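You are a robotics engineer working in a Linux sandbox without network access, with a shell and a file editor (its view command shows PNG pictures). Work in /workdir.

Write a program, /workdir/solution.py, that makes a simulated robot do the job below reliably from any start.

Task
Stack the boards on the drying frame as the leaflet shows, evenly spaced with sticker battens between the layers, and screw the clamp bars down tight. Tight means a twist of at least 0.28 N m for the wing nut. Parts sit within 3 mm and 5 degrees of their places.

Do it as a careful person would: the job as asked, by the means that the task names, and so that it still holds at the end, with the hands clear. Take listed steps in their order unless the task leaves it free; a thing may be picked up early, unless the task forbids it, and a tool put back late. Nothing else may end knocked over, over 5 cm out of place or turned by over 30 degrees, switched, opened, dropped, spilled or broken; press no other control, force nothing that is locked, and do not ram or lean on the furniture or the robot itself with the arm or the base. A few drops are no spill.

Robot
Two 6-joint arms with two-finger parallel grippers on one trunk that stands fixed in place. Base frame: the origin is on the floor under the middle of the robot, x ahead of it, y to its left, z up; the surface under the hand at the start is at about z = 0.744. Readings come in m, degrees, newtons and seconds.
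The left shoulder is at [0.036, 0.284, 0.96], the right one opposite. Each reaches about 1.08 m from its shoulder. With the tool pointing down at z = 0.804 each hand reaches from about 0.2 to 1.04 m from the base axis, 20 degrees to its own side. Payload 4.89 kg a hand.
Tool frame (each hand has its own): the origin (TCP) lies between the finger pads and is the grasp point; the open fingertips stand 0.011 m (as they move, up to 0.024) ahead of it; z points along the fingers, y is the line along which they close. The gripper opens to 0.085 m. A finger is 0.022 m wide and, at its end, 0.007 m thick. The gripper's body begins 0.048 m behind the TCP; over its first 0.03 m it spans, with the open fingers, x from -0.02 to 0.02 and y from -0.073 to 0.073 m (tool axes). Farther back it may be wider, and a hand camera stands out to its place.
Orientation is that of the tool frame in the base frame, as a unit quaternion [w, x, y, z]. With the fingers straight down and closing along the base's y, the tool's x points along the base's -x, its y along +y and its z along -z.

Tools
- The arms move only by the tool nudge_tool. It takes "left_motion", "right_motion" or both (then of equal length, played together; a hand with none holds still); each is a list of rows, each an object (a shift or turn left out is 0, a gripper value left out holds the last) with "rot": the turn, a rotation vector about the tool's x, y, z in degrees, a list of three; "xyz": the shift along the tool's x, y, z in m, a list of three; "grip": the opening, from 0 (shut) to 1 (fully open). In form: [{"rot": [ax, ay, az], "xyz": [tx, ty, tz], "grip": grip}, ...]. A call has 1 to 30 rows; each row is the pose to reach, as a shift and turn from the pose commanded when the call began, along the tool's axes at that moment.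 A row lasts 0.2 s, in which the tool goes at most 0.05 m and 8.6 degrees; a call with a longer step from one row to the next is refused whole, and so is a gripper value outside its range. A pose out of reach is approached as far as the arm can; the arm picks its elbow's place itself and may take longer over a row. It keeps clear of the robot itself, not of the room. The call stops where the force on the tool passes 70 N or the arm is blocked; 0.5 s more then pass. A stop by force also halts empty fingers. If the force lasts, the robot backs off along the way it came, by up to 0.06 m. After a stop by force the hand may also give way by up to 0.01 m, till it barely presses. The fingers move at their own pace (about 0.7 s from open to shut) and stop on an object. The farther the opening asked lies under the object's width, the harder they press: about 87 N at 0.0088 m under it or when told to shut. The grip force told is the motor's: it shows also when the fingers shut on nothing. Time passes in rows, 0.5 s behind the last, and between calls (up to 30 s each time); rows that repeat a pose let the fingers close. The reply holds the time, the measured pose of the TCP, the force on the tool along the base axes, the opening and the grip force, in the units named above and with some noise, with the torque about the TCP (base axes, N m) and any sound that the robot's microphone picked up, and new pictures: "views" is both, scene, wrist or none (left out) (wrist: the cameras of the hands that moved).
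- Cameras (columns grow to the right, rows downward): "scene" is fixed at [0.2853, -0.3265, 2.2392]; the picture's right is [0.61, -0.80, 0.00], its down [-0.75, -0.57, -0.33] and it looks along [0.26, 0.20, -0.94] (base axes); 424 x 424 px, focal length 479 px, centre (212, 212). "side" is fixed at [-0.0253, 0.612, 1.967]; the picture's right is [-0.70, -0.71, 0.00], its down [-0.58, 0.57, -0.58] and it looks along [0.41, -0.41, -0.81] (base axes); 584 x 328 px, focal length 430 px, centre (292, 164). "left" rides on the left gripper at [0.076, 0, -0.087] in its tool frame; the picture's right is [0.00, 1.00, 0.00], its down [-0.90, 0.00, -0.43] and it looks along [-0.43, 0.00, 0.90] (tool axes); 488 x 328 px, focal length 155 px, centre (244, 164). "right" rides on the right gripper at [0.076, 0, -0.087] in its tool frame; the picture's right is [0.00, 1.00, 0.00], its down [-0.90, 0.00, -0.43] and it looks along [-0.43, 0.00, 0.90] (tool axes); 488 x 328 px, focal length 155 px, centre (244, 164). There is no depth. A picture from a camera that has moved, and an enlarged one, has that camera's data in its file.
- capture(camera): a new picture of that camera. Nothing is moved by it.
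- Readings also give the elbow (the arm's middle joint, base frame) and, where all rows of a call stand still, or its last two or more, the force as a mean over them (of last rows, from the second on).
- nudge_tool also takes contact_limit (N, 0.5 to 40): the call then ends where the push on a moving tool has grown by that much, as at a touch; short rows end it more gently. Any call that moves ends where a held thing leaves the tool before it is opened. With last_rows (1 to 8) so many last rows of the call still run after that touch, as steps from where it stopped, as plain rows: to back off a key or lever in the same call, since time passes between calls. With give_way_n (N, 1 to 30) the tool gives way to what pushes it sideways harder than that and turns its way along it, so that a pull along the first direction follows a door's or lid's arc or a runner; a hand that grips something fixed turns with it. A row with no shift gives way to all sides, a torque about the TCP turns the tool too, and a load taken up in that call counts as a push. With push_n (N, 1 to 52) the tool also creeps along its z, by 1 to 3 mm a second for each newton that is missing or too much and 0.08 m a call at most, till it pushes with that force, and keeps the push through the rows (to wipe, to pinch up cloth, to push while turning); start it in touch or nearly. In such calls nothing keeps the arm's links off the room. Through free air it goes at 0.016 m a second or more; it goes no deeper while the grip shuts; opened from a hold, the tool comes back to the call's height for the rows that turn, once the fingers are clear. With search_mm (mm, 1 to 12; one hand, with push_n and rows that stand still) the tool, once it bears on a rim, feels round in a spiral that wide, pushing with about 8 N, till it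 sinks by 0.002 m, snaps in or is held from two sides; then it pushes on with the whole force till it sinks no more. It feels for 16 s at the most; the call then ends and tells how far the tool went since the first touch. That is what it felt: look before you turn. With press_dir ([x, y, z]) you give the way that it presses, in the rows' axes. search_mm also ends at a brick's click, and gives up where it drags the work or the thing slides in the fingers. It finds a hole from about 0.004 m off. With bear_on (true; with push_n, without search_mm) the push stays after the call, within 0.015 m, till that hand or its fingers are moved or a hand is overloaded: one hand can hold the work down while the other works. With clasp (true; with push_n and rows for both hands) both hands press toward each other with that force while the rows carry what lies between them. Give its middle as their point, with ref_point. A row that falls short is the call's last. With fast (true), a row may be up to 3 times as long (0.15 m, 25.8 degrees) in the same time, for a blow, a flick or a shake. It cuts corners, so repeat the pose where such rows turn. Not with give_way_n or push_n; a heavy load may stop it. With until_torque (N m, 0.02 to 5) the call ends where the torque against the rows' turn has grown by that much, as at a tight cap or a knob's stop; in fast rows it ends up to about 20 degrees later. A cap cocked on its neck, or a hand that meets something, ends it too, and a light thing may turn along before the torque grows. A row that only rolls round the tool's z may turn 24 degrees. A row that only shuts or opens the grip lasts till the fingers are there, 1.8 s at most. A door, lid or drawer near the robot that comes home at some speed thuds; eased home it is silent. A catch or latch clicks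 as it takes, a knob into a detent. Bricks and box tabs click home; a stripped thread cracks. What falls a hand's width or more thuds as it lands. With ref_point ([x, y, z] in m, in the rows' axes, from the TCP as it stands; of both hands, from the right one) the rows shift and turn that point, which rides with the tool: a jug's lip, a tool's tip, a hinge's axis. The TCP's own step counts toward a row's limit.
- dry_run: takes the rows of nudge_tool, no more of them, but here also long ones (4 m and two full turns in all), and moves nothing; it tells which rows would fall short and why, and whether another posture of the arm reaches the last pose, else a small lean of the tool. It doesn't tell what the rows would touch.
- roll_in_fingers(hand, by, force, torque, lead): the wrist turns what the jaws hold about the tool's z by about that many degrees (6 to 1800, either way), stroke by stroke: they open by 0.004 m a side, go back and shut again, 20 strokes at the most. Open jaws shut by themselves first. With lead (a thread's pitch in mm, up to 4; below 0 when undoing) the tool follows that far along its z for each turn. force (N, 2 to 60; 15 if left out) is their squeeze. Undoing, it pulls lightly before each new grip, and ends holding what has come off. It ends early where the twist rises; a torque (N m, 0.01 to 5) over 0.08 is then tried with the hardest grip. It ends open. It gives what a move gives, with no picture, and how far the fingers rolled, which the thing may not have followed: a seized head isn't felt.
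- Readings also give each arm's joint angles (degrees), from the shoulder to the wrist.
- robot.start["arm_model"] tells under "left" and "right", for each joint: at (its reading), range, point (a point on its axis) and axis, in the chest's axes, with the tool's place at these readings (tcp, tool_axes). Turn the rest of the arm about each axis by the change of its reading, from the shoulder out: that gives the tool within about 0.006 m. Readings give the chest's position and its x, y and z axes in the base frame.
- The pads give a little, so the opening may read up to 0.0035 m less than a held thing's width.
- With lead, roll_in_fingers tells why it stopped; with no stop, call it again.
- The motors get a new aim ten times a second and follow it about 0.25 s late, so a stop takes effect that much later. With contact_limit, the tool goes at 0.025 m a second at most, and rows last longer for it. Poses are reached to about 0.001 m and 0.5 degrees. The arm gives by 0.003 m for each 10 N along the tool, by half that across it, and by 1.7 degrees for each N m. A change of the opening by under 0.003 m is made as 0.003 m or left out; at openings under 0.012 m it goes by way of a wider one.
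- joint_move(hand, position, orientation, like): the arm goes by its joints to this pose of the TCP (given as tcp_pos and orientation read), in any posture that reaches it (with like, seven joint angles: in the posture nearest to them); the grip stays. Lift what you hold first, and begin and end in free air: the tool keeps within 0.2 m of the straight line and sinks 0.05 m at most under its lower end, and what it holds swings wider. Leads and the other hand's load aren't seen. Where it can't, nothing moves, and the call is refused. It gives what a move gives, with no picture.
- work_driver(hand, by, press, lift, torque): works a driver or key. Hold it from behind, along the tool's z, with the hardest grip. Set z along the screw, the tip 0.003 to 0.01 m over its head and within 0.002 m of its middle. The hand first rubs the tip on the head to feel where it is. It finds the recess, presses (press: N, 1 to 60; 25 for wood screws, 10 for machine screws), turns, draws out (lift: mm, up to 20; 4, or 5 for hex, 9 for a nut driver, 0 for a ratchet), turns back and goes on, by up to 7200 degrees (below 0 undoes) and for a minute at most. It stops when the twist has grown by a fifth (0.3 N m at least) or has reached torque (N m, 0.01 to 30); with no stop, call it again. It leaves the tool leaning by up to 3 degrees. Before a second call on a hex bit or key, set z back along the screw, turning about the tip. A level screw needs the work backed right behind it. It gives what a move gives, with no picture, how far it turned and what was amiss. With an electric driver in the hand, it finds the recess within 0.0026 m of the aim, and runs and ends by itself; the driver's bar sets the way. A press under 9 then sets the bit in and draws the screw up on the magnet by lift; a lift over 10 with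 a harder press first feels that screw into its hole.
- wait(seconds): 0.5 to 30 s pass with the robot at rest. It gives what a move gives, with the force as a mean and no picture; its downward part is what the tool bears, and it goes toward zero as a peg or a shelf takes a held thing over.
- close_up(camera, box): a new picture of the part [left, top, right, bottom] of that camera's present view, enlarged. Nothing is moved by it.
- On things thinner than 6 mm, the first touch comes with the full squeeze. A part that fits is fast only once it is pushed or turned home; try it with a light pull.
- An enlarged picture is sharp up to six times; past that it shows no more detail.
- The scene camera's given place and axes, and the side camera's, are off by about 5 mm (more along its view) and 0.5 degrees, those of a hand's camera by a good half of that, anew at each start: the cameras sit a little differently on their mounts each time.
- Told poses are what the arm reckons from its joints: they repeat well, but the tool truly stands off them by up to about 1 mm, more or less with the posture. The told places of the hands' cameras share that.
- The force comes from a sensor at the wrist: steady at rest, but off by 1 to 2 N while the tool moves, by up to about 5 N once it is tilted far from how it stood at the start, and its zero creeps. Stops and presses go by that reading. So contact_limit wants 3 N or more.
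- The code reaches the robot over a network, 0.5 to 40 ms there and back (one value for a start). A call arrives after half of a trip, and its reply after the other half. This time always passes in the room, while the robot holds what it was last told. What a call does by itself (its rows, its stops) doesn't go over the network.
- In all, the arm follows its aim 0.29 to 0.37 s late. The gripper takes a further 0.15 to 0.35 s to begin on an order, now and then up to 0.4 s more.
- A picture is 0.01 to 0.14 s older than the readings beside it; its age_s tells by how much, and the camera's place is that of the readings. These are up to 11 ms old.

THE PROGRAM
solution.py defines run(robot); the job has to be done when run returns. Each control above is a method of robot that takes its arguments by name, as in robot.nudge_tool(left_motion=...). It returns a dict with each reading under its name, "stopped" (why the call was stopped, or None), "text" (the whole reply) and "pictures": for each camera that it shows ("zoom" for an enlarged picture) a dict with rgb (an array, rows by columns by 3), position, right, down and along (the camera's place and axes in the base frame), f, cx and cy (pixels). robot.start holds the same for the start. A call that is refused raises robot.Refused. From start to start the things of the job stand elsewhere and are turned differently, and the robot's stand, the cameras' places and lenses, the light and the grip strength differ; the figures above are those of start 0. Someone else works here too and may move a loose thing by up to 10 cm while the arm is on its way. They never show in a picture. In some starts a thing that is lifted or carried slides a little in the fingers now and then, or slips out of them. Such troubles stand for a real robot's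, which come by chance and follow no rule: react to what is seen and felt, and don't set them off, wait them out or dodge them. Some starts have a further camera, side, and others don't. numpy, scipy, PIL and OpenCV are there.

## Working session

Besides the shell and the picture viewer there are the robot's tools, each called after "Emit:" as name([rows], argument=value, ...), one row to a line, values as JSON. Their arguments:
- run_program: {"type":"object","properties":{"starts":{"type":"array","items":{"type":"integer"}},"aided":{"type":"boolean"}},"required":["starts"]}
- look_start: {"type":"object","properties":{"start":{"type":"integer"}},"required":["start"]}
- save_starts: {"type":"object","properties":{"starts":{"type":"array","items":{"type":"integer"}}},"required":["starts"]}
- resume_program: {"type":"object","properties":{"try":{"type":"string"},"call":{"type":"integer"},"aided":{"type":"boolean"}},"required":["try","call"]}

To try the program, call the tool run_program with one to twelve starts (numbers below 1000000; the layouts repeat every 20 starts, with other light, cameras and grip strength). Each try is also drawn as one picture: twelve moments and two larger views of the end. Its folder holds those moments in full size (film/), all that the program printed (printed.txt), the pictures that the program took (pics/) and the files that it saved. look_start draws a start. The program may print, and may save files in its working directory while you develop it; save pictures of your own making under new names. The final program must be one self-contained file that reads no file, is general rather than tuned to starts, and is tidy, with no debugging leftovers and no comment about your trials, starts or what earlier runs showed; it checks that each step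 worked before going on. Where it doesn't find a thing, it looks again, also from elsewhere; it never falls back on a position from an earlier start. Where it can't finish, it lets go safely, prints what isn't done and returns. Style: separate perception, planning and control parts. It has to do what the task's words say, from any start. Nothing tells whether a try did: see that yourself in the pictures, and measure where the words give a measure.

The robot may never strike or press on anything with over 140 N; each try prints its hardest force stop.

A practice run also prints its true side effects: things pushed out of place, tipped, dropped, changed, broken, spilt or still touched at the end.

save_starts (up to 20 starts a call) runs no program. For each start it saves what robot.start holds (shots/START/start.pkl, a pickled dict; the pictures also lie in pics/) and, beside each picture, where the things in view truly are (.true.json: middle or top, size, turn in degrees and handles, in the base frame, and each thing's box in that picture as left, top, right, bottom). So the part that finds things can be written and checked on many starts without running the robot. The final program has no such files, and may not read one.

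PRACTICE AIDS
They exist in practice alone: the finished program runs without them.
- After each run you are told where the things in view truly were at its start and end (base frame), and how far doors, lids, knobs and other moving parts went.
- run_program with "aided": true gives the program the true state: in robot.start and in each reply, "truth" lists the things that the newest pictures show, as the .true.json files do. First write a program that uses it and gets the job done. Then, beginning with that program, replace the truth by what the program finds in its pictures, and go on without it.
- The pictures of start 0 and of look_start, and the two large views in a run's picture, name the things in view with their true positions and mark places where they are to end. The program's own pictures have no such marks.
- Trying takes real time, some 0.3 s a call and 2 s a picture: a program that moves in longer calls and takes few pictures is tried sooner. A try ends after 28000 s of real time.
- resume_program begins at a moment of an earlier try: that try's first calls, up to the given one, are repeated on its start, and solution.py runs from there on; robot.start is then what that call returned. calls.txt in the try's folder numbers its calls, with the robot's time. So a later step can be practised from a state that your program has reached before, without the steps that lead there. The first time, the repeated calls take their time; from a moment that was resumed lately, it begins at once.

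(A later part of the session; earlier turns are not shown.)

```bash
cd /workdir && cat src/f_plan.py
```

```text
# ======================================================================================
# Planning
# ======================================================================================

ROLL_LIMIT = 171.0
FIRST_ROLL, LAST_ROLL = -160.0, 90.0  # the last joint where a nut meets its rod, and where each stroke ends
WING_TIP_HEIGHT = 0.0153  # where the pads meet the wings, above the nut's underside
WING_GRIP_DEPTH = 0.0137  # how far the fingertips reach down past the wings' tops
CANT_PER_GAP = 8000  # how far timber is canted between the pads, for each metre that their gap exceeds its width


def tool_down(position, yaw):
    """The tool pointing straight down, with its x axis and so its camera toward the yaw."""
    return shift(*position) @ turn(z=yaw) @ turn(x=180)


def raised(pose, height):
    return shift(z=height) @ pose


def straight_path(start, goal, pace=0.04, swing=8.0):
    way, rotation = goal[:3, 3] - start[:3, 3], rotation_vector(inverse(start) @ goal)
    count = int(max(np.linalg.norm(way) / pace, np.linalg.norm(rotation) / swing)) + 1
    return [shift(*share * way) @ start @ turn(*share * rotation) for share in np.arange(1, count + 1) / count]


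class Reach:
    """Where an arm gets in its elbow-up posture."""

    def __init__(self, model, chest):
        points, axes = np.array(model["point"]), np.array(model["axis"])
        self.base = points[0] + chest
        self.side_step = (points[5] - points[0]) @ axes[1]
        self.longest = sum(np.linalg.norm(np.cross(points[b] - points[a], axes[1])) for a, b in ((1, 3), (3, 4)))
        self.wrist_link = abs((model["tcp"] - points[5]) @ axes[5])
        self.tool_length = abs((model["tcp"] - points[5]) @ axes[6])

    def wrist(self, pose):
        """The middles of the wrist's three housings, from the tool inward."""
        outer = apply(pose, (0, 0, -self.tool_length))
        spoke = (outer - self.base)[:2]
        bearing = heading(spoke) - np.degrees(np.arcsin(np.clip(self.side_step / np.linalg.norm(spoke), -1, 1)))
        sideways = turn(z=bearing)[:3, 1]
        middle = outer - self.wrist_link * unit(np.cross(pose[:3, 2], sideways))
        return np.array([outer, middle, middle - self.side_step * sideways])

    def roll(self, pose):
        """The last joint's angle about the tool's z."""
        outer, middle, _ = self.wrist(pose)
        return -heading((middle - outer) @ pose[:3, :3])

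    def rolled(self, position, roll):
        """The tool pointing straight down, with the last joint at that angle."""
        pose = tool_down(position, 180)
        return pose @ turn(z=roll - self.roll(pose))

    def strain(self, pose):
        """How far a pose is too distant (positive) or too near (negative); 0 if it is in reach."""
        outer, _, inner = self.wrist(pose) - self.base
        too_near = min(np.linalg.norm(outer[:2]) - 0.22, np.linalg.norm(inner) - 0.14, 0)
        return too_near or max(np.linalg.norm(inner) - self.longest + 0.006, 0)

    def allows(self, pose, headroom=0.04):
        """Whether the tool gets to a pose, and away from it upward and backward."""
        return all(not self.strain(near) and abs(self.roll(near)) < ROLL_LIMIT
                   for near in (pose, raised(pose, headroom), pose @ shift(z=-0.035)))

    def within(self, pose):
        """The pose, shifted toward or away from the arm's base till it is in reach."""
        outward = unit((pose[:3, 3] - self.base) * (1, 1, 0))
        for _ in range(60):
            if not self.strain(pose):
                break
            pose = shift(*-0.015 * np.sign(self.strain(pose)) * outward) @ pose
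        return pose

    def arc(self, start, goal):
        """A path round the arm's base, on which the last joint turns the way that its range allows."""
        ends = np.array([(np.hypot(*spoke[:2]), heading(spoke), spoke[2])
                         for spoke in (start[:3, 3] - self.base, goal[:3, 3] - self.base)])
        roll = self.roll(goal) - self.roll(start)
        rest = rotation_vector(inverse(start) @ goal @ turn(z=-roll))

        def pose_at(share):
            radius, bearing, height = ends[0] + share * (ends[1] - ends[0])
            axes = (start @ turn(*share * rest) @ turn(z=share * roll))[:3, :3]
            return make_pose(self.base + apply(turn(z=bearing), (radius, 0, height)), axes)

        steps = [inverse(pose_at(share)) @ pose_at(share + 0.1) for share in np.arange(10) / 10]
        count = int(10 * max(max(np.linalg.norm(step[:3, 3]) / 0.04, np.linalg.norm(rotation_vector(step)) / 8)
                             for step in steps)) + 1
        return [pose_at(share) for share in np.arange(1, count + 1) / count]

    def route(self, start, goal, ceiling, load=None):
        """Up till the fingers and their load are over the ceiling, across, and down to the goal.

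        Timber is swung round only where its ends stay clear of the arm's shoulder.
        """
        def aloft(pose):
            lowest = min(pose[2, 3] - 0.025, load.carried_by(pose).corners[:, 2].min() if load else np.inf)
            return self.within(raised(pose, max(0, ceiling - lowest)))

        def out(pose):
            spoke = (pose[:3, 3] - self.base) * (1, 1, 0)
            return shift(*max(0, 0.42 - np.linalg.norm(spoke)) * unit(spoke)) @ pose if long_load else pose

        long_load = load is not None and load.kind is not NUT
        up, over = aloft(start), aloft(goal)
        return (straight_path(start, up) + straight_path(up, out(up)) + self.arc(out(up), out(over))
                + straight_path(out(over), over) + straight_path(over, goal))

    def lookout(self, point, yaw, start, back=0.0):
        """A pose at a point, or so far back from it, along the yaw or against it: whichever turns the wrist less."""
        poses = [self.within(tool_down(point, yaw + flip) @ shift(x=-back)) for flip in (0, 180)]
        return min(poses, key=lambda pose: (abs(self.roll(pose)) > 145, abs(self.roll(pose) - self.roll(start))))


def room_between(a, b, enough=0.03):
    """The clearance of two bodies, or `enough` if it is more."""
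    room = enough
    for one, other in ((a, b), (b, a)):
        points, corners = one.points, other.corners
        points = points[((points > corners.min(0) - enough) & (points < corners.max(0) + enough)).all(1)]
        if len(points):
            room = min(room, other.clearance(points).min())
    return room


def room_for_hand(reach, pose, gap, obstacles, table):
    """How far the hand stays from the obstacles on its way straight down to a pose."""
    wrist = reach.wrist(pose)
    room = min(wrist[:, 2].min() - table - 0.07, Body(HOUSING, pose).corners[:, 2].min() - table - 0.005)
    for body in obstacles:
        room = min(room, body.clearance(wrist).min() - 0.07)
        for shape, margin in ((HOUSING, 0.005), (jaws_shape(round(gap, 3)), 0.0)):
            climb = body.corners[:, 2].max() + 0.015 - Body(shape, pose).corners[:, 2].min()
            for height in np.arange(0, climb, 0.03):
                room = min(room, room_between(Body(shape, raised(pose, height)), body) - margin)
    return room


@dataclass
class Grasp:
    pose: np.ndarray
    width: float
    opening: float
    cost: float
    way_out: np.ndarray


def grasps_across(top, width, height, depth, stances):
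    """Grasps along the y of a pose on a part's top. A stance is (flip, shift along x, pitch, roll, cost)."""
    way_out = unit(UP - top[2, 1] * top[:3, 1])
    for flip, along, pitch, roll, cost in stances:
        rise = 0.011 * abs(np.sin(np.radians(pitch))) + (width / 2 + 0.008) * abs(np.sin(np.radians(roll)))
        reach = min(depth, height - rise - 0.002)
        pose = (top @ turn(z=flip) @ shift(along + 0.6 * reach * np.tan(np.radians(pitch)), 0, -reach)
                @ turn(x=180 + roll) @ turn(y=pitch) @ shift(z=-fingertip(width)))
        yield Grasp(pose, width, width + 0.014, cost, way_out)
        if not roll:
            yield Grasp(pose, width, width + 0.007, cost + 0.8, way_out)


def timber_grasps(body):
    """A piece of timber is best taken off its middle, where the hand camera sees one of its ends."""
    kind = body.kind
    quarters = max(range(4), key=lambda count: (body.pose @ turn(x=90 * count))[2, 2])
    width, height = (kind.height, kind.width) if quarters % 2 else (kind.width, kind.height)
    top = body.pose @ shift(z=kind.height / 2) @ turn(x=90 * quarters) @ shift(z=height / 2)
    spots = [(kind.length / 2 - inset, cost)
             for inset, cost in ((0.1, 0), (0.08, 0.5), (0.055, 1), (0.025, 1.5), (0.125, 2.5))]
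    spots = [(along, cost + 4000 * max(along - 0.05, 0) ** 2) for along, cost in spots]  # held far out, it sags
    stances = [(flip, along, pitch, roll, cost + abs(pitch) / 10 + abs(roll) / 2)
               for flip in (0, 180) for along, cost in spots
               for pitch in (0, 15, -15, 28, -28) for roll in (0, 5, -5, 9, -9, 13, -13)]
    return list(grasps_across(top, width, height, 0.015 if kind is BAR else min(0.012, height - 0.003), stances))


def nut_grasps(nut):
    """A nut is best taken by its wing tips; one on its side with the wrist and its camera toward the wings.

    The other grasps serve to get it out of a tight place.
    """
    leans = list(itertools.product((0, 180), (0, 20, -20, 35, -35)))
    awkward = [(flip, 0, pitch, 0, 6 + abs(pitch) / 20) for flip, pitch in leans]
    if stands_upright(nut):
        by_tips = [(flip, 0, pitch, 0, abs(pitch) / 20) for flip, pitch in leans]
        return [*grasps_across(nut.pose @ shift(z=NUT.height), NUT.width, NUT.height, WING_GRIP_DEPTH, by_tips),
                *grasps_across(nut.pose @ shift(z=BOSS_HEIGHT) @ turn(z=90), NUT.length, BOSS_HEIGHT, 0.009, awkward)]
    top = shift(*nut.position + BOSS_RADIUS * UP) @ turn(z=heading(nut.pose[:, 2]))
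    tipped = abs(nut.pose[2, 1]) > 0.25  # one wing is down, so the fingertips have to brush the table
    by_tips = [(flip, 0, pitch, 0, abs(pitch + 20) / 40 if flip == 0 and pitch <= 0 else 3 + abs(pitch) / 20)
               for flip, pitch in leans if not (tipped and pitch)]
    sizes = (NUT.width - 0.0014, 0.018, 0.0153) if tipped else (NUT.width, 0.013, 0.011)
    return [*grasps_across(top @ shift(x=WING_TIP_HEIGHT, z=-0.005), *sizes, by_tips),
            *grasps_across(top @ shift(x=0.01) @ turn(z=90), 0.02, NUT.length, 0.015, awkward)]


def squared_up(load, gap):
    """A piece of timber in the fingers, as square to the pads as their gap shows it to be."""
    axis = 1 + np.argmax(np.abs(load.pose[1, 1:3]))
    play = max(gap - (load.kind.width, load.kind.height)[axis - 1] - 0.0001, 0) * CANT_PER_GAP
    swing = swing_between(load.pose[:3, axis] * np.sign(load.pose[1, axis]), np.eye(3)[1])
    lengthwise = load.pose[:3, 0]
    pivot = load.middle - (load.middle @ lengthwise) * lengthwise
    return load.carried_by(turn_about(pivot, swing - np.clip(swing @ lengthwise, -play, play) * lengthwise))


def settling_release(load, rest):
    """The tool's pose for putting a load down so that it comes to rest like the given body.

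    Where the tool would have to lean far for that, the load is let go on an edge, and settles by itself.
    """
    pose = rest.pose @ inverse(load.pose)
    upright = swing_between(pose[:3, 2], -UP)
    spared = max(np.linalg.norm(upright) - 36, 0) * (0.55 if load.kind is NUT else 0.8)
    pose = turn_about(rest.position, spared * unit(upright)) @ pose
    return raised(pose, rest.corners[:, 2].min() - load.carried_by(pose).corners[:, 2].min())


def offset_from(target, body):
    """How far a piece of timber lies from its target, and by what angle it is turned or tilted."""
    angle = max(abs(wrap(angle_between(body.pose[:3, axis], target.pose[:3, axis]), 180)) for axis in (0, 1))
    return np.linalg.norm(body.middle - target.middle), angle


class Planner:
    """Chooses the arm, the grasp and the place of release."""

    def __init__(self, bench, rig):
        self.bench, self.rig = bench, rig

    def grasp(self, body, slot):
        """The arm and grasp for a part, by preference such that it can go straight to the slot."""
        grasps = nut_grasps(body) if body.kind is NUT else timber_grasps(body)
        for grasp in grasps:
            grasp.cost += 2 * sum(np.allclose(grasp.pose, miss, atol=0.01) for miss in self.bench.misses)
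        arms = self.rig.arms_by_distance(body.position, self.bench.target(slot).position)
        offers = [(grasp.cost + 5 * rank, arm, grasp) for rank, arm in enumerate(arms) for grasp in grasps]
        best = np.inf, None, None
        for cost, arm, grasp in sorted(offers, key=lambda offer: offer[0]):
            if cost >= best[0]:
                break
            cost += self.trouble(arm, grasp, body, slot, best[0] - cost)
            if cost < best[0] and self.rig.reaches(arm, grasp.pose):
                best = cost, arm, grasp
        log("  grasp", round(best[0], 2), *([best[1].name, (inverse(body.pose) @ best[2].pose)[:3, 3], best[2].pose[:3, 2], best[2].opening, "room", round(room_for_hand(best[1].reach, best[2].pose, best[2].opening, self.bench.neighbours(body), self.bench.table), 4), "roll", round(best[1].reach.roll(best[2].pose))] if best[1] else []))
        return best[1:]

    def trouble(self, arm, grasp, body, slot, bearable):
        """What a grasp costs in wrist turning, regripping and lack of room; infinite if it is impossible."""
        if not arm.reach.allows(grasp.pose):
            return np.inf
        cost = abs(arm.reach.roll(grasp.pose) - arm.reach.roll(arm.aim)) / 300
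        if self.release(arm, body.carried_by(inverse(grasp.pose)), slot, grasp.pose) is None:
            cost += 8
        if cost >= bearable:
            return np.inf
        room = room_for_hand(arm.reach, grasp.pose, grasp.opening, self.bench.neighbours(body), self.bench.table)
        return cost + max(0, 0.002 - room) / 0.001 if room > -0.004 else np.inf

    def release(self, arm, load, slot, start):
        """The tool's pose that puts a load in its slot, or None if it is held unsuitably for that."""
        target = self.bench.target(slot)
        if load.kind is not slot.kind:
            return None
        if slot.kind is NUT:
            pivot = apply(load.pose, WING_TIP_HEIGHT * UP)  # the rod's tip swings the nut upright about this
            pose = arm.reach.rolled((*target.position[:2], self.bench.table + ROD_TOP + WING_TIP_HEIGHT), FIRST_ROLL)
            square = (angle_between(load.pose[:3, 2], -UP) < 8
                      and abs(load.pose[2, 1]) < 0.04 and abs(load.pose[1, 1]) > 0.95)
            return pose @ shift(*-pivot) if square and arm.reach.allows(pose) else None
        poses = [make_pose(target.middle, target.pose[:3, :3]) @ turn(z=flip) @ turn(x=over)
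                 @ inverse(make_pose(load.middle, load.pose[:3, :3])) for flip in (0, 180) for over in (0, 180)]
        poses = [pose for pose in poses if angle_between(pose[:3, 2], -UP) < 36 and arm.reach.allows(pose, 0.12)
                 and room_for_hand(arm.reach, pose, load.kind.width, [self.bench.frame], self.bench.table) > 0]
        rolls = [arm.reach.roll(pose) for pose in poses]
        efforts = [abs(roll - arm.reach.roll(start)) + 0.3 * abs(roll) for roll in rolls]
        return poses[np.argmin(efforts)] if poses else None

    def resting_place(self, arm):
        """Where to put a load down, right side up if the grasp allows: the resting part and the tool's pose."""
        bench, held = self.bench, arm.held
        spots = held.position + 0.03 * np.array(list(itertools.product(range(-20, 21), range(-20, 21), [0])))
        spots[:, 2] = bench.table
        spots = spots[np.min([body.clearance(spots) for body in bench.stack], axis=0) > 0.11]
        handy = (2 * held.position + (0.42, 0, bench.table)) / 3  # toward where both hands work with ease
        spots = sorted((spot for spot in spots if bench.margin_of([spot]) > 0),
                       key=lambda spot: np.linalg.norm(spot - handy))
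        for upright, spot in itertools.product((True, False) if held.kind is NUT else (True,), spots):
            places = [(rest, settling_release(arm.load, rest)) for rest in self.rests(arm, spot, upright)]
            places.sort(key=lambda place: abs(arm.reach.roll(place[1]) - 0.7 * arm.reach.roll(arm.aim)))
            for rest, pose in places:
                if (arm.reach.allows(pose) and room_for_hand(arm.reach, pose, 0.06, [], bench.table) > 0.005
                        and self.is_free(rest)
                        and room_for_hand(arm.reach, pose, arm.gap + 0.016, bench.neighbours(rest), bench.table) > 0.003
                        and self.rig.reaches(arm, pose)):
                    return rest, pose
        raise Setback(f"there is no free place for the {held.kind.name}")

    def rests(self, arm, spot, upright):
        """How the load could rest on a spot; a nut on its side only so that it can be stood up from there."""
        yaws = heading(self.bench.frame.pose[:, 0]) + np.arange(0, 360, 30)
        if arm.load.kind is not NUT:
            return [part(arm.load.kind, shift(*spot) @ turn(z=yaw)) for yaw in yaws]
        return [resting_nut(spot, yaw, upright, self.bench.table) for yaw in yaws
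                if upright or abs(arm.reach.roll(tool_down(spot, yaw))) < 130]

    def is_free(self, rest):
        margin, room = (0.07, 0.05) if rest.kind is NUT else (-0.01, 0.02)
        return (self.bench.margin_of(rest.corners[:8]) > margin and room_between(rest, self.bench.frame, 0.05) >= 0.05
                and all(room_between(rest, other, room) >= room for other in self.bench.neighbours(rest)))
```

```bash
cd /workdir && cat src/g_control.py src/h_scout.py
```

```text
# ======================================================================================
# Control
# ======================================================================================

TIMBER_SQUEEZE, NUT_SQUEEZE = 0.0095, 0.006  # how far under a part's width the fingers are told to close
CLEAR_GAP = NUT.width + 0.012  # the fingers pass round a nut's wings
DRIVE_GAP, DRIVE_PLAY = 0.021, 38.0  # the fingers stand beside its boss, and meet its wings after turning so far
DRIVE_REACH = fingertip(DRIVE_GAP) + 0.007  # the TCP's height over its underside
SEATED_TWIST, SNUG_TWIST, TIGHT_TWIST = 0.2, 0.42, 0.65  # N m; the task asks for 0.28


class Setback(Exception):
    """A step went wrong in a way that another try may mend."""


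class Dropped(Setback):
    def __init__(self, body):
        super().__init__(f"the {body.kind.name} slipped out of the fingers")
        self.body = body


class Camera:
    def __init__(self, robot, name, arm=None):
        self.robot, self.name, self.arm = robot, name, arm
        self.first = View(robot.start["pictures"][name])
        self.mount = inverse(arm.pose) @ self.first.pose if arm else None
        self.correction = np.eye(4)

    def enlarge(self, middle, share):
        """A new view of that share of the whole picture."""
        half = self.first.size * np.clip(share, 1 / 6, 1) / 2
        middle = np.clip(middle, half, self.first.size - half)
        box = np.rint([*middle - half, *middle + half]).astype(int).tolist()
        reply = self.robot.close_up(camera=self.name, box=box)
        screens = [Body(jaws_shape(round(self.arm.gap, 3)), self.arm.pose)] if self.arm else []
        return View(reply["pictures"]["zoom"], self.correction, screens)

    def view_of(self, points, margin):
        """A new view that just holds these points and a margin round them."""
        now = self.arm.pose @ self.mount if self.arm else self.first.pose
        whole = self.first.corrected(inverse(self.first.pose) @ now @ self.correction)
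        points = np.vstack([points + (*offset, 0) for offset in circle(margin, count=8)])
        pixels = np.clip(whole.project(points), 0, whole.size)
        return self.enlarge((pixels.min(0) + pixels.max(0)) / 2, max(np.ptp(pixels, axis=0) / whole.size))

    def tiles(self):
        return [self.enlarge(self.first.size * corner, 0.54) for corner in itertools.product((0, 1), repeat=2)]


class Arm:
    """One arm: its readings, the pose last commanded (aim), and what it holds, in the tool's axes (load)."""

    def __init__(self, robot, name):
        self.robot, self.name = robot, name
        self.reach = Reach(robot.start["arm_model"][name], robot.start["chest position"])
        self.read(robot.start)
        self.aim, self.load, self.empty_gap = self.pose, None, 0.0
        self.camera = Camera(robot, name, self)
        self.rest_pose = tool_down(self.reach.base + (0.24, 0.38 * np.sign(self.reach.base[1]), 0.19), 180)

    def read(self, reply):
        w, x, y, z = reply[f"{self.name}_orientation"]
        self.pose = make_pose(reply[f"{self.name}_tcp_pos"], Rotation.from_quat([x, y, z, w]).as_matrix())
        self.gap = reply[f"{self.name}_finger_gap"]
        self.force = np.array(reply[f"{self.name}_contact_force"])
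        self.torque = np.array(reply[f"{self.name}_wrist_torque"])

    @property
    def held(self):
        return self.load.carried_by(self.pose)

    def nudge(self, rows, **options):
        """Plays rows; returns why they were cut short, or None."""
        reply = self.robot.nudge_tool(**{f"{self.name}_motion": rows}, **options)
        self.read(reply)
        self.aim = self.aim @ shift(*rows[-1].get("xyz", ())) @ turn(*rows[-1].get("rot", ()))
        stopped = reply["stopped"] or ("a pose was out of reach" if "out of reach" in reply["text"] else None)
        if stopped:
            self.aim = self.pose
        if self.load and (self.gap < self.empty_gap + 0.001 or "left the tool" in reply["text"]):
            lost, self.load = self.held, None
            raise Dropped(lost)
        return stopped

    def rows_for(self, path):
        rows, last = [], np.zeros(3)
        for pose in path:
            step = inverse(self.aim) @ pose
            short = rotation_vector(step)
            last = min(short, short - 360 * unit(short), key=lambda rotation: np.linalg.norm(rotation - last))
            rows.append({"xyz": step[:3, 3].tolist(), "rot": last.tolist()})
        return rows

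    def can_follow(self, path):
        """Asks the robot whether a path is in reach and clear of itself."""
        poses = [path[int(index)] for index in np.linspace(0, len(path) - 1, 30)]
        return "fall short" not in self.robot.dry_run(**{f"{self.name}_motion": self.rows_for(poses)})["text"]

    def follow(self, path, gap=None, **options):
        for first in range(0, len(path), 29):
            rows = self.rows_for(path[first:first + 29])
            if gap is not None:
                rows[0]["grip"] = gap / FULL_GAP
            stopped = self.nudge(rows + rows[-1:], **options)
            if stopped:
                return stopped
        return None

    def go(self, path, gap=None, **options):
        """Follows a path through free air.

        Rows are relative, so the reckoned aim drifts with the way gone, while a single reading is off by
        the joints' friction: the two are blended.
        """
        way = np.linalg.norm(path[-1][:3, 3] - self.aim[:3, 3])
        stopped = self.follow(path, gap, **options)
        if stopped:
            raise Setback(stopped)
        error = inverse(self.aim) @ self.pose
        self.aim = self.aim @ shift(*min(0.25 + 4 * way, 0.9) * error[:3, 3]) @ turn(*0.2 * rotation_vector(error))

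    def move(self, goal, pace=0.04, **options):
        self.go(straight_path(self.aim, goal, pace), **options)

    def lower_to(self, goal, pace, limit=5.0, up=UP):
        """Lowers the tool gently to a pose, past brief touches; returns how far short of it it stops."""
        short = np.inf
        for _ in range(4):
            touched = self.follow(straight_path(self.aim, goal, pace), contact_limit=limit)
            before, short = short, (self.pose[:3, 3] - goal[:3, 3]) @ up
            self.aim = shift(*short * up) @ goal if touched else goal
            if not touched or short < 0.001 or short > before - 0.0004:
                break
        return short

    def set_gap(self, gap):
        self.nudge([{"grip": min(gap / FULL_GAP, 1.0)}])

    def take(self, body, width):
        self.empty_gap = width - (NUT_SQUEEZE if body.kind is NUT else TIMBER_SQUEEZE)
        self.set_gap(self.empty_gap)
        if not -0.004 < self.gap - width < 0.003:
            self.set_gap(max(self.gap, width) + 0.006)
            raise Setback(f"the fingers did not close on the {body.kind.name}")
        load = body.carried_by(inverse(self.pose))
        self.load = load.carried_by(shift(y=-load.middle[1]))

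    def let_go(self, slack):
        self.load = None
        self.set_gap(self.gap + 2 * slack)

    def withdraw(self):
        self.move(self.aim @ shift(z=-0.028), pace=0.01)

    def roll(self, angle, swing, sink=0.0, gap=None, **options):
        """Turns the tool about its own axis, after setting the fingers."""
        count = int(np.ceil(abs(angle) / swing))
        rows = [{"rot": [0, 0, angle * i / count], "xyz": [0, 0, sink * i / count]} for i in range(1, count + 1)]
        return self.nudge(([{"grip": gap / FULL_GAP}] if gap else []) + rows, **options)

    def turn_back(self, angle):
        if self.roll(-angle, 22.5, gap=CLEAR_GAP):
            raise Setback("the hand could not turn back round the nut")
        self.set_gap(DRIVE_GAP)

    def wind(self, angle, swing, twist):
        """Screws a nut on by its wings, stroke by stroke; returns what is left when it resists with that twist."""
        while angle > 1:
            if self.reach.roll(self.aim) > LAST_ROLL - 5:
                self.turn_back(184)
                angle += 4
            if self.gap > DRIVE_GAP + 0.006:
                raise Setback("the fingers are not beside the nut's wings")
            start = self.reach.roll(self.aim)
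            stroke = min(angle, LAST_ROLL - start, 29 * swing)
            stopped = self.roll(stroke, swing, stroke / 360 * THREAD_PITCH,
                                until_torque=np.clip(twist - self.torque[2], 0.1, twist))
            angle -= self.reach.roll(self.aim) - start
            log("  stroke", round(stroke), round(self.reach.roll(self.pose), 1), self.force, self.torque, self.gap, self.pose[:3, 3])
            if stopped or self.torque[2] > twist:
                break
        return angle

    def twist_tight(self):
        """Turns a nut on in small steps; tells whether it came to hold the twist of a tight one."""
        for _ in range(10):
            reached = self.torque[2] > TIGHT_TWIST
            self.roll(0.1 if reached else np.clip(3 * (TIGHT_TWIST - self.torque[2]), 0.6, 1.2), 2)
            log("  twist", round(self.reach.roll(self.pose), 1), self.force, self.torque, self.gap)
            if reached and self.torque[2] > SNUG_TWIST:
                return True
        return False


class Rig:
    """Both arms, of which one works while the other is parked."""

    def __init__(self, robot, bench):
        self.bench = bench
        self.arms = [Arm(robot, "right"), Arm(robot, "left")]
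        self.working = self.arms[0]

    def arms_by_distance(self, *points):
        return sorted(self.arms, key=lambda arm: np.linalg.norm(points - arm.reach.base, axis=1).sum())

    def route(self, arm, goal):
        return arm.reach.route(arm.aim, goal, self.bench.ceiling, arm.load)

    def reaches(self, arm, goal):
        self.make_way(arm)
        return arm.can_follow(self.route(arm, goal))

    def make_way(self, arm):
        self.park(*(other for other in self.arms if other is not arm))
        self.working = arm

    def park(self, *arms):
        for arm in sorted(arms, key=lambda arm: arm is not self.working):
            if flat_distance(arm.pose, arm.rest_pose) > 0.02:
                arm.go(self.route(arm, arm.rest_pose))

    def travel(self, arm, goal, gap=None):
        self.make_way(arm)
        arm.go(self.route(arm, goal), gap)

    def hover(self, arm, point, height, yaw=None, back=0.0):
        """Brings a hand's camera over a point, with empty fingers out of its way."""
        yaw = heading(arm.aim[:, 0]) if yaw is None else yaw
        self.travel(arm, arm.reach.lookout(point + height * UP, yaw, arm.aim, back))
        if not arm.load and arm.gap < FULL_GAP - 0.005:
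            arm.set_gap(FULL_GAP)


# ======================================================================================
# Perception on the move: bringing the cameras to where they are needed
# ======================================================================================

PLACE_TOLERANCE, TURN_TOLERANCE = 0.0016, 1.5


class Scout:
    """Keeps the bench's picture of the work up to date."""

    def __init__(self, robot, bench, rig):
        self.bench, self.rig = bench, rig
        self.scene = Camera(robot, "scene")
        self.palette = Palette()

    def lookouts(self):
        """Views with the area that they cover: first the scene camera's, then those of a sweep with each hand."""
        self.rig.park(*self.rig.arms)
        yield self.scene.tiles(), WORK_AREA
        for arm in self.rig.arms:
            for x, y in ((0.35, 0.45), (0.75, 0.45), (0.75, 0.12), (0.38, 0.12)):
                spot = np.array([x, y * np.sign(arm.reach.base[1]), self.bench.table])
                self.rig.hover(arm, spot, 0.36, 180)
                yield [arm.camera.view_of(spot[None], 0.35)], area_round(spot, 0.4)

    def survey(self):
        bench = self.bench
        for count, (views, area) in enumerate(self.lookouts()):
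            fit = find_frame(views, area, bench.table)
            if fit and fit.support > 0.5:
                break
        else:
            raise Setback("the drying frame was not found")
        bench.frame = fit.body
        for arm in self.rig.arms:
            self.calibrate(arm)
        if count == 0:
            self.scene.correction = shift(*(bench.frame.position - fit.body.position) @ views[0].pose[:3, :3])
        views, area = next(self.lookouts())
        finds = find_planks(views, area, bench.table, self.palette, bench.stack)
        self.palette.learn([find for find in finds if find.merit > 0.22])
        self.scan(views, area, BATTEN)
        bodies = bench.loose + [bench.frame]
        bench.outline = cv2.convexHull(np.float32(np.vstack([body.corners[:, :2] for body in bodies])))
        self.scan(views, area, NUT)
        log("loose", [(b.kind.name[:3], b.position[:2].round(2).tolist()) for b in bench.loose])

    def calibrate(self, arm):
        """Finds how a hand's camera sits on its mount, and with that the frame's place and the table's height."""
        bench, side, views = self.bench, np.sign(arm.reach.base[1]), []
        for yaw, pitch, distance, aside in ((-80, 0, 0.24, 0), (0, 0, 0.27, 0.12), (0, -22, 0.22, 0),
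                                            (0, 0, 0.19, -0.08), (80, 20, 0.21, 0), (80, -18, 0.24, 0)):
            pose = tool_down(bench.frame.position + 0.06 * UP, 180 + side * yaw) @ turn(y=pitch)
            self.rig.travel(arm, arm.reach.within(pose @ shift(-0.02, side * aside, -distance)))
            views.append(arm.camera.view_of(bench.frame.corners, 0.02))
        fit = find_frame(views[1:2], area_round(bench.frame.position, 0.3), bench.table)
        fit = fit and calibrate_camera(views, fit.body)
        if not fit or fit.support < 0.7:
            raise Setback(f"the {arm.name} hand's views of the frame disagree")
        log("calibrated", arm.name, fit.support, fit.body.position, heading(fit.body.pose[:, 0]), fit.correction[:3, 3], rotation_vector(fit.correction))
        arm.camera.correction = arm.camera.correction @ fit.correction
        bench.frame, bench.table = fit.body, fit.body.position[2]

    def locate_frame(self, arm):
        """Measures the frame's place anew from where the hand is; returns the view."""
        bench = self.bench
        view = arm.camera.view_of(bench.frame.corners, 0.02)
        view.screens += [arm.held] if arm.load else []
        for guess in self.frame_guesses(view):
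            whole = refit(view, Body(stack_shape(tuple(bench.filled)), guess), freedom_of(0.003, 0, 1))
            parts = [body.carried_by(whole.body.pose) for body in bench.filled.values()]
            fit = fit_edges([view], Body(FRAME, whole.body.pose), freedom_of(0.0007, 0, 0.2), parts, search=False)
            log("  frame", round(whole.support, 2), round(fit.support, 2), delta(bench.frame.pose, fit.body.pose))
            if whole.support + fit.support > 1.2:
                bench.frame = fit.body
                return view
        raise Setback("the frame is not where it was")

    def frame_guesses(self, view):
        last = self.bench.frame
        yield last.pose
        fit = find_frame([view], area_round(last.position, 0.35), self.bench.table)
        if fit:
            yield fit.body.pose @ turn(z=180 * (fit.body.pose[:3, 0] @ last.pose[:3, 0] < 0))

    def sight_rod(self, arm, slot):
        """Corrects the frame's place by the tip of the rod under the hand; tells whether the tip was seen."""
        bench = self.bench
        tip = Body(ROD_TIP, bench.frame.pose @ shift(*slot.position[:2], ROD_TOP))
        fit = fit_edges([arm.camera.view_of(tip.corners, 0.02)], tip, freedom_of(0.0012))
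        log("  rod", round(fit.support, 2), delta(tip.pose, fit.body.pose))
        if fit.support > 0.78:
            bench.frame = bench.frame.carried_by(shift(*fit.body.position - tip.position))
        return fit.support > 0.78

    def scan(self, views, area, kind):
        """Finds the nuts, or else all timber, on an area of the table, and notes what has come or gone."""
        bench = self.bench
        if kind is NUT:
            finds = find_nuts(views, area, bench.table, bench.stack)
            finds = [find for find in finds if bench.margin_of([find.body.position]) > -0.16]
        else:
            finds = find_planks(views, area, bench.table, self.palette, bench.stack)
        sure = [find.body for find in finds if find.whole and find.merit > 0.2]

        def stays(body):
            if (body.kind is NUT) != (kind is NUT):
                return True
            inside = ((body.corners[:, :2] > area[0] + 0.02) & (body.corners[:, :2] < area[1] - 0.02)).all()
            gone = (inside and share_shown(views, body, bench.stack) > 0.95
                    and not any(overlap(body, find.body) for find in finds))
            return not gone and not any(overlap(body, other) for other in sure)

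        bench.loose = sure + [body for body in bench.loose if stays(body)]
        return finds

    def candidates(self, slot):
        """The loose parts for a slot, each freshly measured from close by."""
        for stray in list(self.bench.strays):
            if offset_from(self.bench.target(slot), stray)[0] < 0.02 and slot.kind is not NUT and not self.bench.misses_on(stray):
                yield stray
            else:
                self.bench.forget(stray)
                self.bench.loose.append(part(stray.kind, shift(*stray.position[:2], self.bench.table) @ turn(z=heading(stray.pose[:, 0]))))
        for hint in self.hints(slot):
            if self.bench.misses_on(hint) < 3:
                arm = self.rig.arms_by_distance(hint.position, self.bench.target(slot).position)[0]
                body = self.inspect_nut(arm, hint) if hint.kind is NUT else self.inspect_timber(arm, hint)
                if body and self.bench.misses_on(body) < 3:
                    yield body

    def hints(self, slot):
        """Where parts for a slot were last seen, and then where a new search shows some."""
        def remoteness(body):
            return flat_distance(body.pose, self.rig.working.pose) + (self.bench.misses_on(body) > 1)

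        yield from sorted((body for body in self.bench.loose if body.kind is slot.kind), key=remoteness)
        for views, area in self.lookouts():
            yield from (find.body for find in self.scan(views, area, slot.kind) if find.body.kind is slot.kind)

    def inspect_timber(self, arm, hint):
        for margin, good_enough in ((0.04, np.inf), (0.13, np.inf), (0.04, 0.45), (0.08, 0.28)):
            self.rig.hover(arm, hint.position, 0.26, heading(hint.pose[:, 0]))
            view = arm.camera.view_of(hint.corners, margin)
            finds = self.scan([view], area_round(hint.position, 0.24 + margin), hint.kind)
            finds = [find for find in finds if find.body.kind is hint.kind]
            if finds:
                find = min(finds, key=lambda find: flat_distance(find.body.pose, hint.pose))
                log("  inspect", hint.kind.name, hint.position, "->", find.body.position, round(heading(find.body.pose[:, 0]), 1), round(find.merit, 2), find.whole)
                if (find.whole or find.merit > good_enough) and flat_distance(find.body.pose, hint.pose) < 0.03:
                    return find.body
                hint = find.body
            elif margin > 0.1:
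                break
        return None

    def inspect_nut(self, arm, hint):
        bench = self.bench
        away = unit((hint.position - bench.frame.position) * (1, 1, 0))
        self.rig.hover(arm, hint.position + 0.04 * away, 0.22, heading(away) + 90, back=0.06)
        finds = self.scan([arm.camera.view_of(hint.corners, 0.12)], area_round(hint.position, 0.16), NUT)
        for nut in sorted((find.body for find in finds), key=lambda nut: flat_distance(nut.pose, hint.pose)):
            bench.forget(nut)
            view = arm.camera.view_of(nut.corners, 0.02)
            fit = fit_resting_nut([view], nut, bench.table, bench.stack)
            if fit.support > 0.45 and not stands_upright(nut):
                self.rig.hover(arm, nut.position + 0.16 * away, 0.18, heading(away) + 90, back=0.04)
                fit = fit_rolled_nut(view, arm.camera.view_of(nut.corners, 0.02), fit.body, bench.table, bench.stack)
            log("  nut", [round(f.merit, 2) for f in finds], stands_upright(nut), nut.position, round(fit.support, 2), delta(nut.pose, fit.body.pose))
            if fit.support > 0.7:
                bench.loose.append(fit.body)
                return fit.body
        return None

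    def confirm(self, arm, body):
        """Makes sure, from just over a part, that it still lies where it was measured."""
        view = arm.camera.view_of(body.corners, 0.02)
        freedom = freedom_of(0.001, 0.001) if body.kind is NUT else (0.001, 0.002, 0, 0, 0, 0.5)
        fit = fit_edges([view], body, freedom, self.bench.neighbours(body))
        log("  still there", round(fit.support, 2), round(fit.end_support, 2), delta(body.pose, fit.body.pose))
        if fit.support < 0.45 or fit.end_support < 0.25 or flat_distance(fit.body.pose, body.pose) > 0.003:
            raise Setback(f"the {body.kind.name} is no longer where it was")

    def check_load(self, arm):
        """Measures how the load sits in the fingers; returns how far any corner of it has slid."""
        if arm.load.kind is not NUT:
            arm.load = squared_up(arm.load, arm.gap)
        held = arm.held
        view = arm.camera.view_of(held.points, 0.015)
        freedom = (0.002, 0.0003, 0.002, 1, 6, 3) if held.kind is NUT else (0.003, 0.0005, 0.002, 0.3, 2, 0.3)
        fit = refit(view, held, freedom)
        log("  load", round(fit.support, 2), round(fit.end_support, 2), delta(held.pose, fit.body.pose), "gap", arm.gap)
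        if fit.support > 0.55:
            arm.load = fit.body.carried_by(inverse(arm.pose))
        return np.linalg.norm(arm.held.corners - held.corners, axis=1).max()

    def audit(self, arm):
        """Checks the uppermost boards and what lies on them; parts out of place count as loose again."""
        bench = self.bench
        level = max((slot.position[2] for slot in bench.filled if slot.kind in BOARDS), default=0)
        self.rig.hover(arm, bench.frame.position, level + 0.25)
        view = self.locate_frame(arm)
        for slot in [slot for slot in bench.filled if slot.position[2] >= level and slot.kind is not NUT]:
            target = bench.target(slot)
            others = [bench.frame] + [bench.target(other) for other in bench.filled if other is not slot]
            fit = refit(view, target, (0.003, 0.002, 0, 0, 0, 1), others)
            distance, angle = offset_from(target, fit.body)
            log("  RESULT", slot.kind.name, round(fit.support, 2), round(fit.end_support, 2), delta(target.pose, fit.body.pose))
            leeway = 1 if slot.kind in BOARDS else 1.6  # the rods hold a drilled piece
            if fit.support < 0.6 or distance > leeway * PLACE_TOLERANCE or angle > TURN_TOLERANCE:
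                del bench.filled[slot]
                bench.strays.append(fit.body)

    def nut_on_rod(self, arm, slot):
        """The nut on a rod as it stands now."""
        bench = self.bench
        expected = bench.filled[slot].carried_by(bench.frame.pose)
        others = [bench.target(other) for other in bench.filled if other is not slot]
        fit = refit(arm.camera.view_of(expected.corners, 0.02), expected, freedom_of(0.001, 0.0005, 15), others)
        log("  nut on rod", round(fit.support, 2), delta(expected.pose, fit.body.pose))
        if fit.support < 0.65:
            raise Setback("a wing nut is not on its rod as it was left")
        return fit.body
```

```bash
cd /workdir && cat src/i_job.py; cat dev/build.sh dev/debug.py dev/resume.py; ls dev
```

```text
# ======================================================================================
# The job
# ======================================================================================

TRIES = 8


class GiveUp(Exception):
    """A step failed again and again."""


class Job:
    def __init__(self, robot):
        self.robot = robot
        self.bench = Bench()
        self.rig = Rig(robot, self.bench)
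        self.scout = Scout(robot, self.bench, self.rig)
        self.planner = Planner(self.bench, self.rig)
        self.tight = set()

    def work(self):
        self.persist(self.scout.survey)
        for _ in range(3 * len(SLOTS)):
            if not self.bench.open_slots:
                break
            self.persist(self.fill_next_slot)
        else:
            raise GiveUp("parts do not stay in their places")
        for slot in 2 * SLOTS[-len(RODS):]:
            self.persist(self.tighten, slot)
        self.persist(self.scout.audit, self.rig.working)

    def persist(self, step, *arguments):
        for _ in range(TRIES):
            try:
                if self.rig.working.load:
                    self.put_down(self.rig.working)
                return step(*arguments)
            except (Setback, self.robot.Refused) as setback:
                reason = str(setback)
                print("Setback:", reason)
                log("SETBACK", reason, self.rig.working.pose[:3, 3])
                if isinstance(setback, Dropped):
                    self.bench.strays.append(setback.body)
                    log("DROPPED", setback.body.position, snapshots(self, setback.body))
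        raise GiveUp(reason)

    def fill_next_slot(self):
        slot = self.bench.open_slots[0]
        log("SLOT", SLOTS.index(slot), slot.kind.name)
        arm = self.fetch(slot)
        if slot.kind is NUT:
            self.screw_on(arm, slot)
        else:
            self.place(arm, slot)
            self.scout.audit(arm)

    def fetch(self, slot):
        """Picks up a part for the slot. One that lies awkwardly is first put down afresh. Returns the arm."""
        for _ in range(5):
            for body in self.scout.candidates(slot):
                arm, grasp = self.planner.grasp(body, slot)
                if grasp:
                    break
            else:
                raise GiveUp(f"no {slot.kind.name} was found that the fingers can get at")
            self.pick(arm, body, grasp)
            if self.planner.release(arm, arm.load, slot, arm.aim) is not None:
                return arm
            self.put_down(arm)
        raise Setback(f"the {slot.kind.name} could not be turned right side up")

    def pick(self, arm, body, grasp):
        self.rig.travel(arm, shift(*0.04 * grasp.way_out) @ grasp.pose, grasp.opening)
        self.bench.misses.append(grasp.pose)
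        self.scout.confirm(arm, body)
        if arm.lower_to(grasp.pose, 0.0035, up=grasp.way_out) > 0.003:
            raise Setback(f"the fingers met something beside the {body.kind.name}")
        arm.take(body, grasp.width)
        self.bench.misses.pop()
        self.bench.forget(body)
        arm.move(raised(arm.aim, 0.004), pace=0.002)
        self.scout.check_load(arm)

    def put_down(self, arm):
        self.lift(arm)
        rest, pose = self.planner.resting_place(arm)
        log("  put down", rest.position, pose[:3, 2], round(arm.reach.roll(pose)))
        self.rig.travel(arm, raised(pose, 0.025))
        self.scout.check_load(arm)
        pose = settling_release(arm.load, rest)
        arm.move(raised(pose, 0.012), pace=0.007)
        short = arm.lower_to(pose, 0.002)
        log("  down", round(short, 4), arm.force)
        arm.let_go(0.008 if rest.kind is NUT else 0.004)
        self.bench.loose.append(rest)
        arm.withdraw()

    def lift(self, arm):
        """Lifts a load gently out from among its neighbours, or off the rods; further if it sags."""
        for _ in range(3):
            near_stack = min(room_between(arm.held, body) for body in self.bench.stack) < 0.025
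            height = self.bench.table + (ROD_TOP + 0.005 if near_stack else 0.04) - arm.held.corners[:, 2].min()
            if height < 0.004:
                break
            arm.move(raised(arm.aim, height), pace=0.006 if near_stack else 0.012)
            self.scout.check_load(arm)

    def release_pose(self, arm, slot):
        pose = self.planner.release(arm, arm.load, slot, arm.aim)
        if pose is None:
            raise Setback(f"the {slot.kind.name} has turned in the fingers")
        return pose

    def line_up(self, arm, slot, height):
        """Holds the load at a height over its slot, going by how it sits in the fingers there."""
        for _ in range(3):
            arm.move(raised(self.release_pose(arm, slot), height), pace=0.005, contact_limit=12)
            if self.scout.check_load(arm) < 0.003:
                break
        arm.move(raised(self.release_pose(arm, slot), height - 0.003))

    def bring_over(self, arm, slot):
        """Carries a piece of timber to just over its slot, or over the tips of its rods."""
        goal, rods = self.release_pose(arm, slot), ROD_TOP - slot.position[2]
        inward = shift(*(self.bench.frame.position - goal[:3, 3]) * (0.6, 0.6, 0))
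        self.lift(arm)
        self.rig.travel(arm, arm.reach.within(inward @ raised(goal, rods + 0.06)))
        self.scout.check_load(arm)
        self.scout.locate_frame(arm)
        arm.move(raised(self.release_pose(arm, slot), rods + 0.03))
        self.line_up(arm, slot, 0.025 if slot.kind in BOARDS else rods + 0.01)

    def lower_into(self, arm, slot):
        """Lowers a piece of timber till it bears; tells whether that is in its slot."""
        goal = self.release_pose(arm, slot)
        on_rods = raised(goal, ROD_TOP - slot.position[2] - 0.01)
        if slot.kind not in BOARDS and arm.pose[2, 3] > on_rods[2, 3] and arm.lower_to(on_rods, 0.0015) > 0.003:
            log("  no entry", arm.force, arm.torque, delta(on_rods, arm.pose))
            return False
        arm.lower_to(raised(goal, 0.003), 0.005, limit=8)
        short = arm.lower_to(goal, 0.001)
        log("  seat", round(short, 4), arm.force, arm.torque, delta(goal, arm.pose))
        return short < 0.007

    def place(self, arm, slot):
        distance, angle = offset_from(self.bench.target(slot), arm.held)
        nearly_there = distance < 0.02 and angle < 5
        for _ in range(3):
            if nearly_there:
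                self.line_up(arm, slot, 0.007)
            else:
                self.bring_over(arm, slot)
            if self.lower_into(arm, slot):
                arm.let_go(0.0025)
                self.bench.filled[slot] = slot
                return arm.withdraw()
        raise Setback(f"the {slot.kind.name} does not go down into its place")

    def screw_on(self, arm, slot):
        """Starts the held nut on its rod and runs it down to just over the clamp bar."""
        bench = self.bench
        if not any(self.set_on_rod(arm, slot) and self.start_thread(arm) for _ in range(6)):
            raise Setback("the wing nut does not take to its thread")
        reach, travel = arm.load.position[2], arm.held.position[2] - bench.target(slot).position[2] - 0.0005
        axis = arm.reach.rolled(arm.held.position + reach * UP, arm.reach.roll(arm.pose))
        arm.let_go(0.0055)
        try:
            arm.move(axis @ shift(z=reach - DRIVE_REACH))
            arm.turn_back(90)
            angle = 360 * travel / THREAD_PITCH + DRIVE_PLAY
            for _ in range(3):
                angle = arm.wind(angle, 22.5, SEATED_TWIST) if arm.torque[2] < SEATED_TWIST else 0
        finally:
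            self.leave_nut(arm, slot)

    def leave_nut(self, arm, slot):
        """Notes how the fingers have left a nut standing, and takes them off it."""
        nut = inverse(self.bench.frame.pose) @ arm.pose @ shift(z=DRIVE_REACH) @ turn(z=90 - DRIVE_PLAY)
        self.bench.filled[slot] = part(NUT, shift(*slot.position[:2], nut[2, 3]) @ turn(z=heading(nut[:, 0])))
        arm.roll(-15, 8)
        arm.set_gap(CLEAR_GAP)
        arm.withdraw()

    def set_on_rod(self, arm, slot):
        """Lowers the held nut onto the tip of its rod; tells whether it sits square there."""
        self.lift(arm)
        self.rig.travel(arm, raised(self.release_pose(arm, slot), 0.03))
        self.scout.check_load(arm)
        if not self.scout.sight_rod(arm, slot):
            self.rig.hover(arm, self.bench.target(slot).position, 0.2)
            self.scout.locate_frame(arm)
            return False
        goal = self.release_pose(arm, slot)
        arm.move(raised(goal, 0.012))
        for _ in range(3):
            arm.move(raised(goal, 0.003), pace=0.004)
            short = arm.lower_to(raised(goal, -0.006), 0.001, limit=4)
            log("  on rod", arm.force, delta(goal, arm.pose))
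            self.scout.check_load(arm)
            log("  tilt", np.degrees(arm.held.pose[:3, 2] @ goal[:3, :2]))
            if angle_between(arm.held.pose[:3, 2], UP) < 2:
                return 0.001 < short < 0.006
            goal = shift(*-WING_TIP_HEIGHT * arm.held.pose[:2, 2]) @ goal  # its underside has swung toward the rod
        return False

    def start_thread(self, arm):
        """Turns the held nut onto its rod; tells whether it then withstands a light pull."""
        axis = (arm.load.position * (1, 1, 0)).tolist()
        crossed = arm.roll(LAST_ROLL - FIRST_ROLL, 8.4, push_n=max(arm.force[2], -2) + 4, until_torque=SEATED_TWIST, ref_point=axis)
        log("  started", arm.force, arm.torque, arm.pose[:3, 3])
        if crossed:
            arm.roll(FIRST_ROLL - 5 - arm.reach.roll(arm.pose), 8.55, ref_point=axis)
        started = arm.aim = raised(arm.aim, arm.pose[2, 3] - arm.aim[2, 3])
        arm.follow(straight_path(started, raised(started, 0.0045), 0.001))
        log("  pulled", arm.force, arm.torque, arm.pose[:3, 3])
        if arm.pose[2, 3] - started[2, 3] > 0.0017:
            return False
        arm.move(raised(started, 0.0013), pace=0.0015)
        return True

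    def tighten(self, slot):
        bench = self.bench
        arm = self.rig.arms_by_distance(bench.target(slot).position)[0]
        log("TIGHTEN", SLOTS.index(slot), arm.name)
        self.rig.hover(arm, (bench.target(slot).position + bench.frame.position) / 2, 0.27)
        self.scout.locate_frame(arm)
        nut = self.scout.nut_on_rod(arm, slot)
        roll = wrap(arm.reach.roll(nut.pose @ turn(x=180)) + 90 + 50, 180) - 50
        pose = arm.reach.rolled(nut.position + DRIVE_REACH * UP, roll)
        self.rig.travel(arm, raised(pose, 0.025), CLEAR_GAP)
        if arm.lower_to(pose, 0.004) > 0.003:
            raise Setback("the fingers met something beside the wing nut")
        arm.set_gap(DRIVE_GAP)
        angle = 360 * (nut.position[2] - bench.target(slot).position[2] + 0.004) / THREAD_PITCH
        try:
            for _ in range(15):
                angle = arm.wind(angle, 2.1, SNUG_TWIST)
                if angle <= 1:
                    break
                if arm.twist_tight():
                    return self.tight.add(slot)
            raise Setback("the wing nut does not get tight")
        finally:
            self.leave_nut(arm, slot)

    def leave(self):
        """Puts down what is still held and takes the hands away."""
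        try:
            self.persist(self.rig.park, *self.rig.arms)
        except GiveUp as reason:
            print("The hands could not be cleared:", reason)

    def report(self):
        missing = [slot.kind.name for slot in self.bench.open_slots]
        if missing or len(self.tight) < len(RODS):
            print(f"Not done. Not in place: {', '.join(missing) or 'nothing'}. Tight wing nuts: {len(self.tight)}.")
        else:
            print("The stack is built and all wing nuts are tight.")


def run(robot):
    job = Job(robot)
    try:
        job.work()
    except GiveUp as reason:
        print("Giving up:", reason)
        log("GIVEUP", reason)
    job.leave()
    job.report()
#!/bin/bash
cd /workdir; cat src/*.py dev/debug.py $1 > solution.py; python3 -c "import solution"


# ---- development wrapper ----
import pickle as _pickle, time as _time, traceback as _tb
np.set_printoptions(precision=4, suppress=True, linewidth=220, legacy='1.25')
_OUT=None; _REC=[]; _CLOCK=[0]
def log(*a): print(f'[{len(_REC)} {_CLOCK[0]:.0f}s]',*a,file=_OUT,flush=True)
def delta(a,b):
    d=inverse(a)@b; return f'{np.round(d[:3,3]*1000,1)}mm {np.round(rotation_vector(d),2)}deg'
class _Rec:
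    def __init__(s,robot): s._r=robot; s.start=robot.start; s.Refused=robot.Refused
    def __getattr__(s,n):
        def f(**k):
            try: r=getattr(s._r,n)(**k)
            except s.Refused as e:
                _REC.append((n,k,str(e))); log('REFUSED',n,e); raise
            q=dict(r); q['pictures']={c:{a:b for a,b in p.items() if a!='rgb'} for c,p in r.get('pictures',{}).items()}
            _REC.append((n,k,q)); _CLOCK[0]=r.get('clock',_CLOCK[0])
            x=[l for l in r['text'].split('\n') if not l.startswith(('left_','right_','chest','clock')) and 'joints allow' not in l and 'mean' not in l and 'stops so far' not in l]
            if n!='close_up' and x and 'every row' not in r['text']: log('    ~',' | '.join(x).replace("the force on the tool changed by as much as was asked; the commanded pose now lies on the row's line, as far along as the tool got","touch")[:260])
            return r
        return f
_run=run
def run(robot):
    global _OUT
    if not getattr(robot,'replaying',0) is True: _OUT=open('out.txt','w')
    t=_time.time()
    try: _run(_Rec(robot))
    except Exception:
        log(_tb.format_exc()); raise
    finally:
        log('END real',round(_time.time()-t),'cpu',round(_time.process_time()))
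        if _OUT: _pickle.dump((robot.start,_REC),open('rec.pkl','wb'))
def snapshots(job,body):
    arm=job.rig.working; p=np.array([*body.position[:2],job.bench.table]); yaw=heading(arm.aim[:,0]); n=len(_REC)
    for a,b in ((0,0.13),(0,-0.13),(0.1,0)):
        try:
            job.rig.hover(arm,apply(shift(*p)@turn(z=yaw),(a,b,0)),0.36,yaw); arm.camera.view_of(p[None]+0.04*UP,0.27)
        except Setback as e: log('snap',e)
    return n,len(_REC)

def _resume_job(robot):
    S=_pickle.load(open('/workdir/tmp/state.pkl','rb')); now=robot.start; robot.start=S['start']
    job=Job(robot); b=job.bench; K={k.name:k for k in BOARDS+(BATTEN,BAR,NUT)}
    b.frame=Body(FRAME,S['frame']); b.table=S['table']; b.loose=[part(K[n],p) for n,p in S['loose']]; b.strays=[part(K[n],p) for n,p in S.get('strays',[])]
    b.filled={SLOTS[i]:SLOTS[i].at(p) for i,p in S['filled']} if 'filled' in S else {s:s for s in SLOTS[:S['stacked']]}; b.outline=S['table_top']
    for c in [job.scout.scene]+[a.camera for a in job.rig.arms]: c.correction=S['corr'][c.name]
    for a in job.rig.arms: a.read(now); a.aim=S['aims'][a.name]
    job.rig.working=max(job.rig.arms,key=lambda a:flat_distance(a.pose,a.rest_pose))
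    for k in job.scout.palette.tints: job.scout.palette.tints[k]=S['tints'][k.name]
    job.scout.survey=lambda:None
    return job
def _run(robot):
    job=_resume_job(robot)
    try: job.work()
    except GiveUp as e: log('GIVEUP',e)
    _after(job); job.leave(); job.report()
def _after(job): pass
L
S
base0.py
base1.py
build.sh
calls.py
col.py
debug.py
e1.py
e2.py
e3.py
e4.py
e5.py
e6.py
e7.py
ed.py
m1.py
m2.py
m3.py
m4.py
m5.py
meas.py
mont.py
off.py
pic.py
r1.py
r2.py
r3.py
r4.py
replay.py
resume.py
rv.py
t1.py
t10.py
t11.py
t12.py
t13.py
t14.py
t15.py
t2.py
t2b.py
t3.py
t4.py
t5.py
t6.py
t7.py
t8.py
t9.py
tw.py
```

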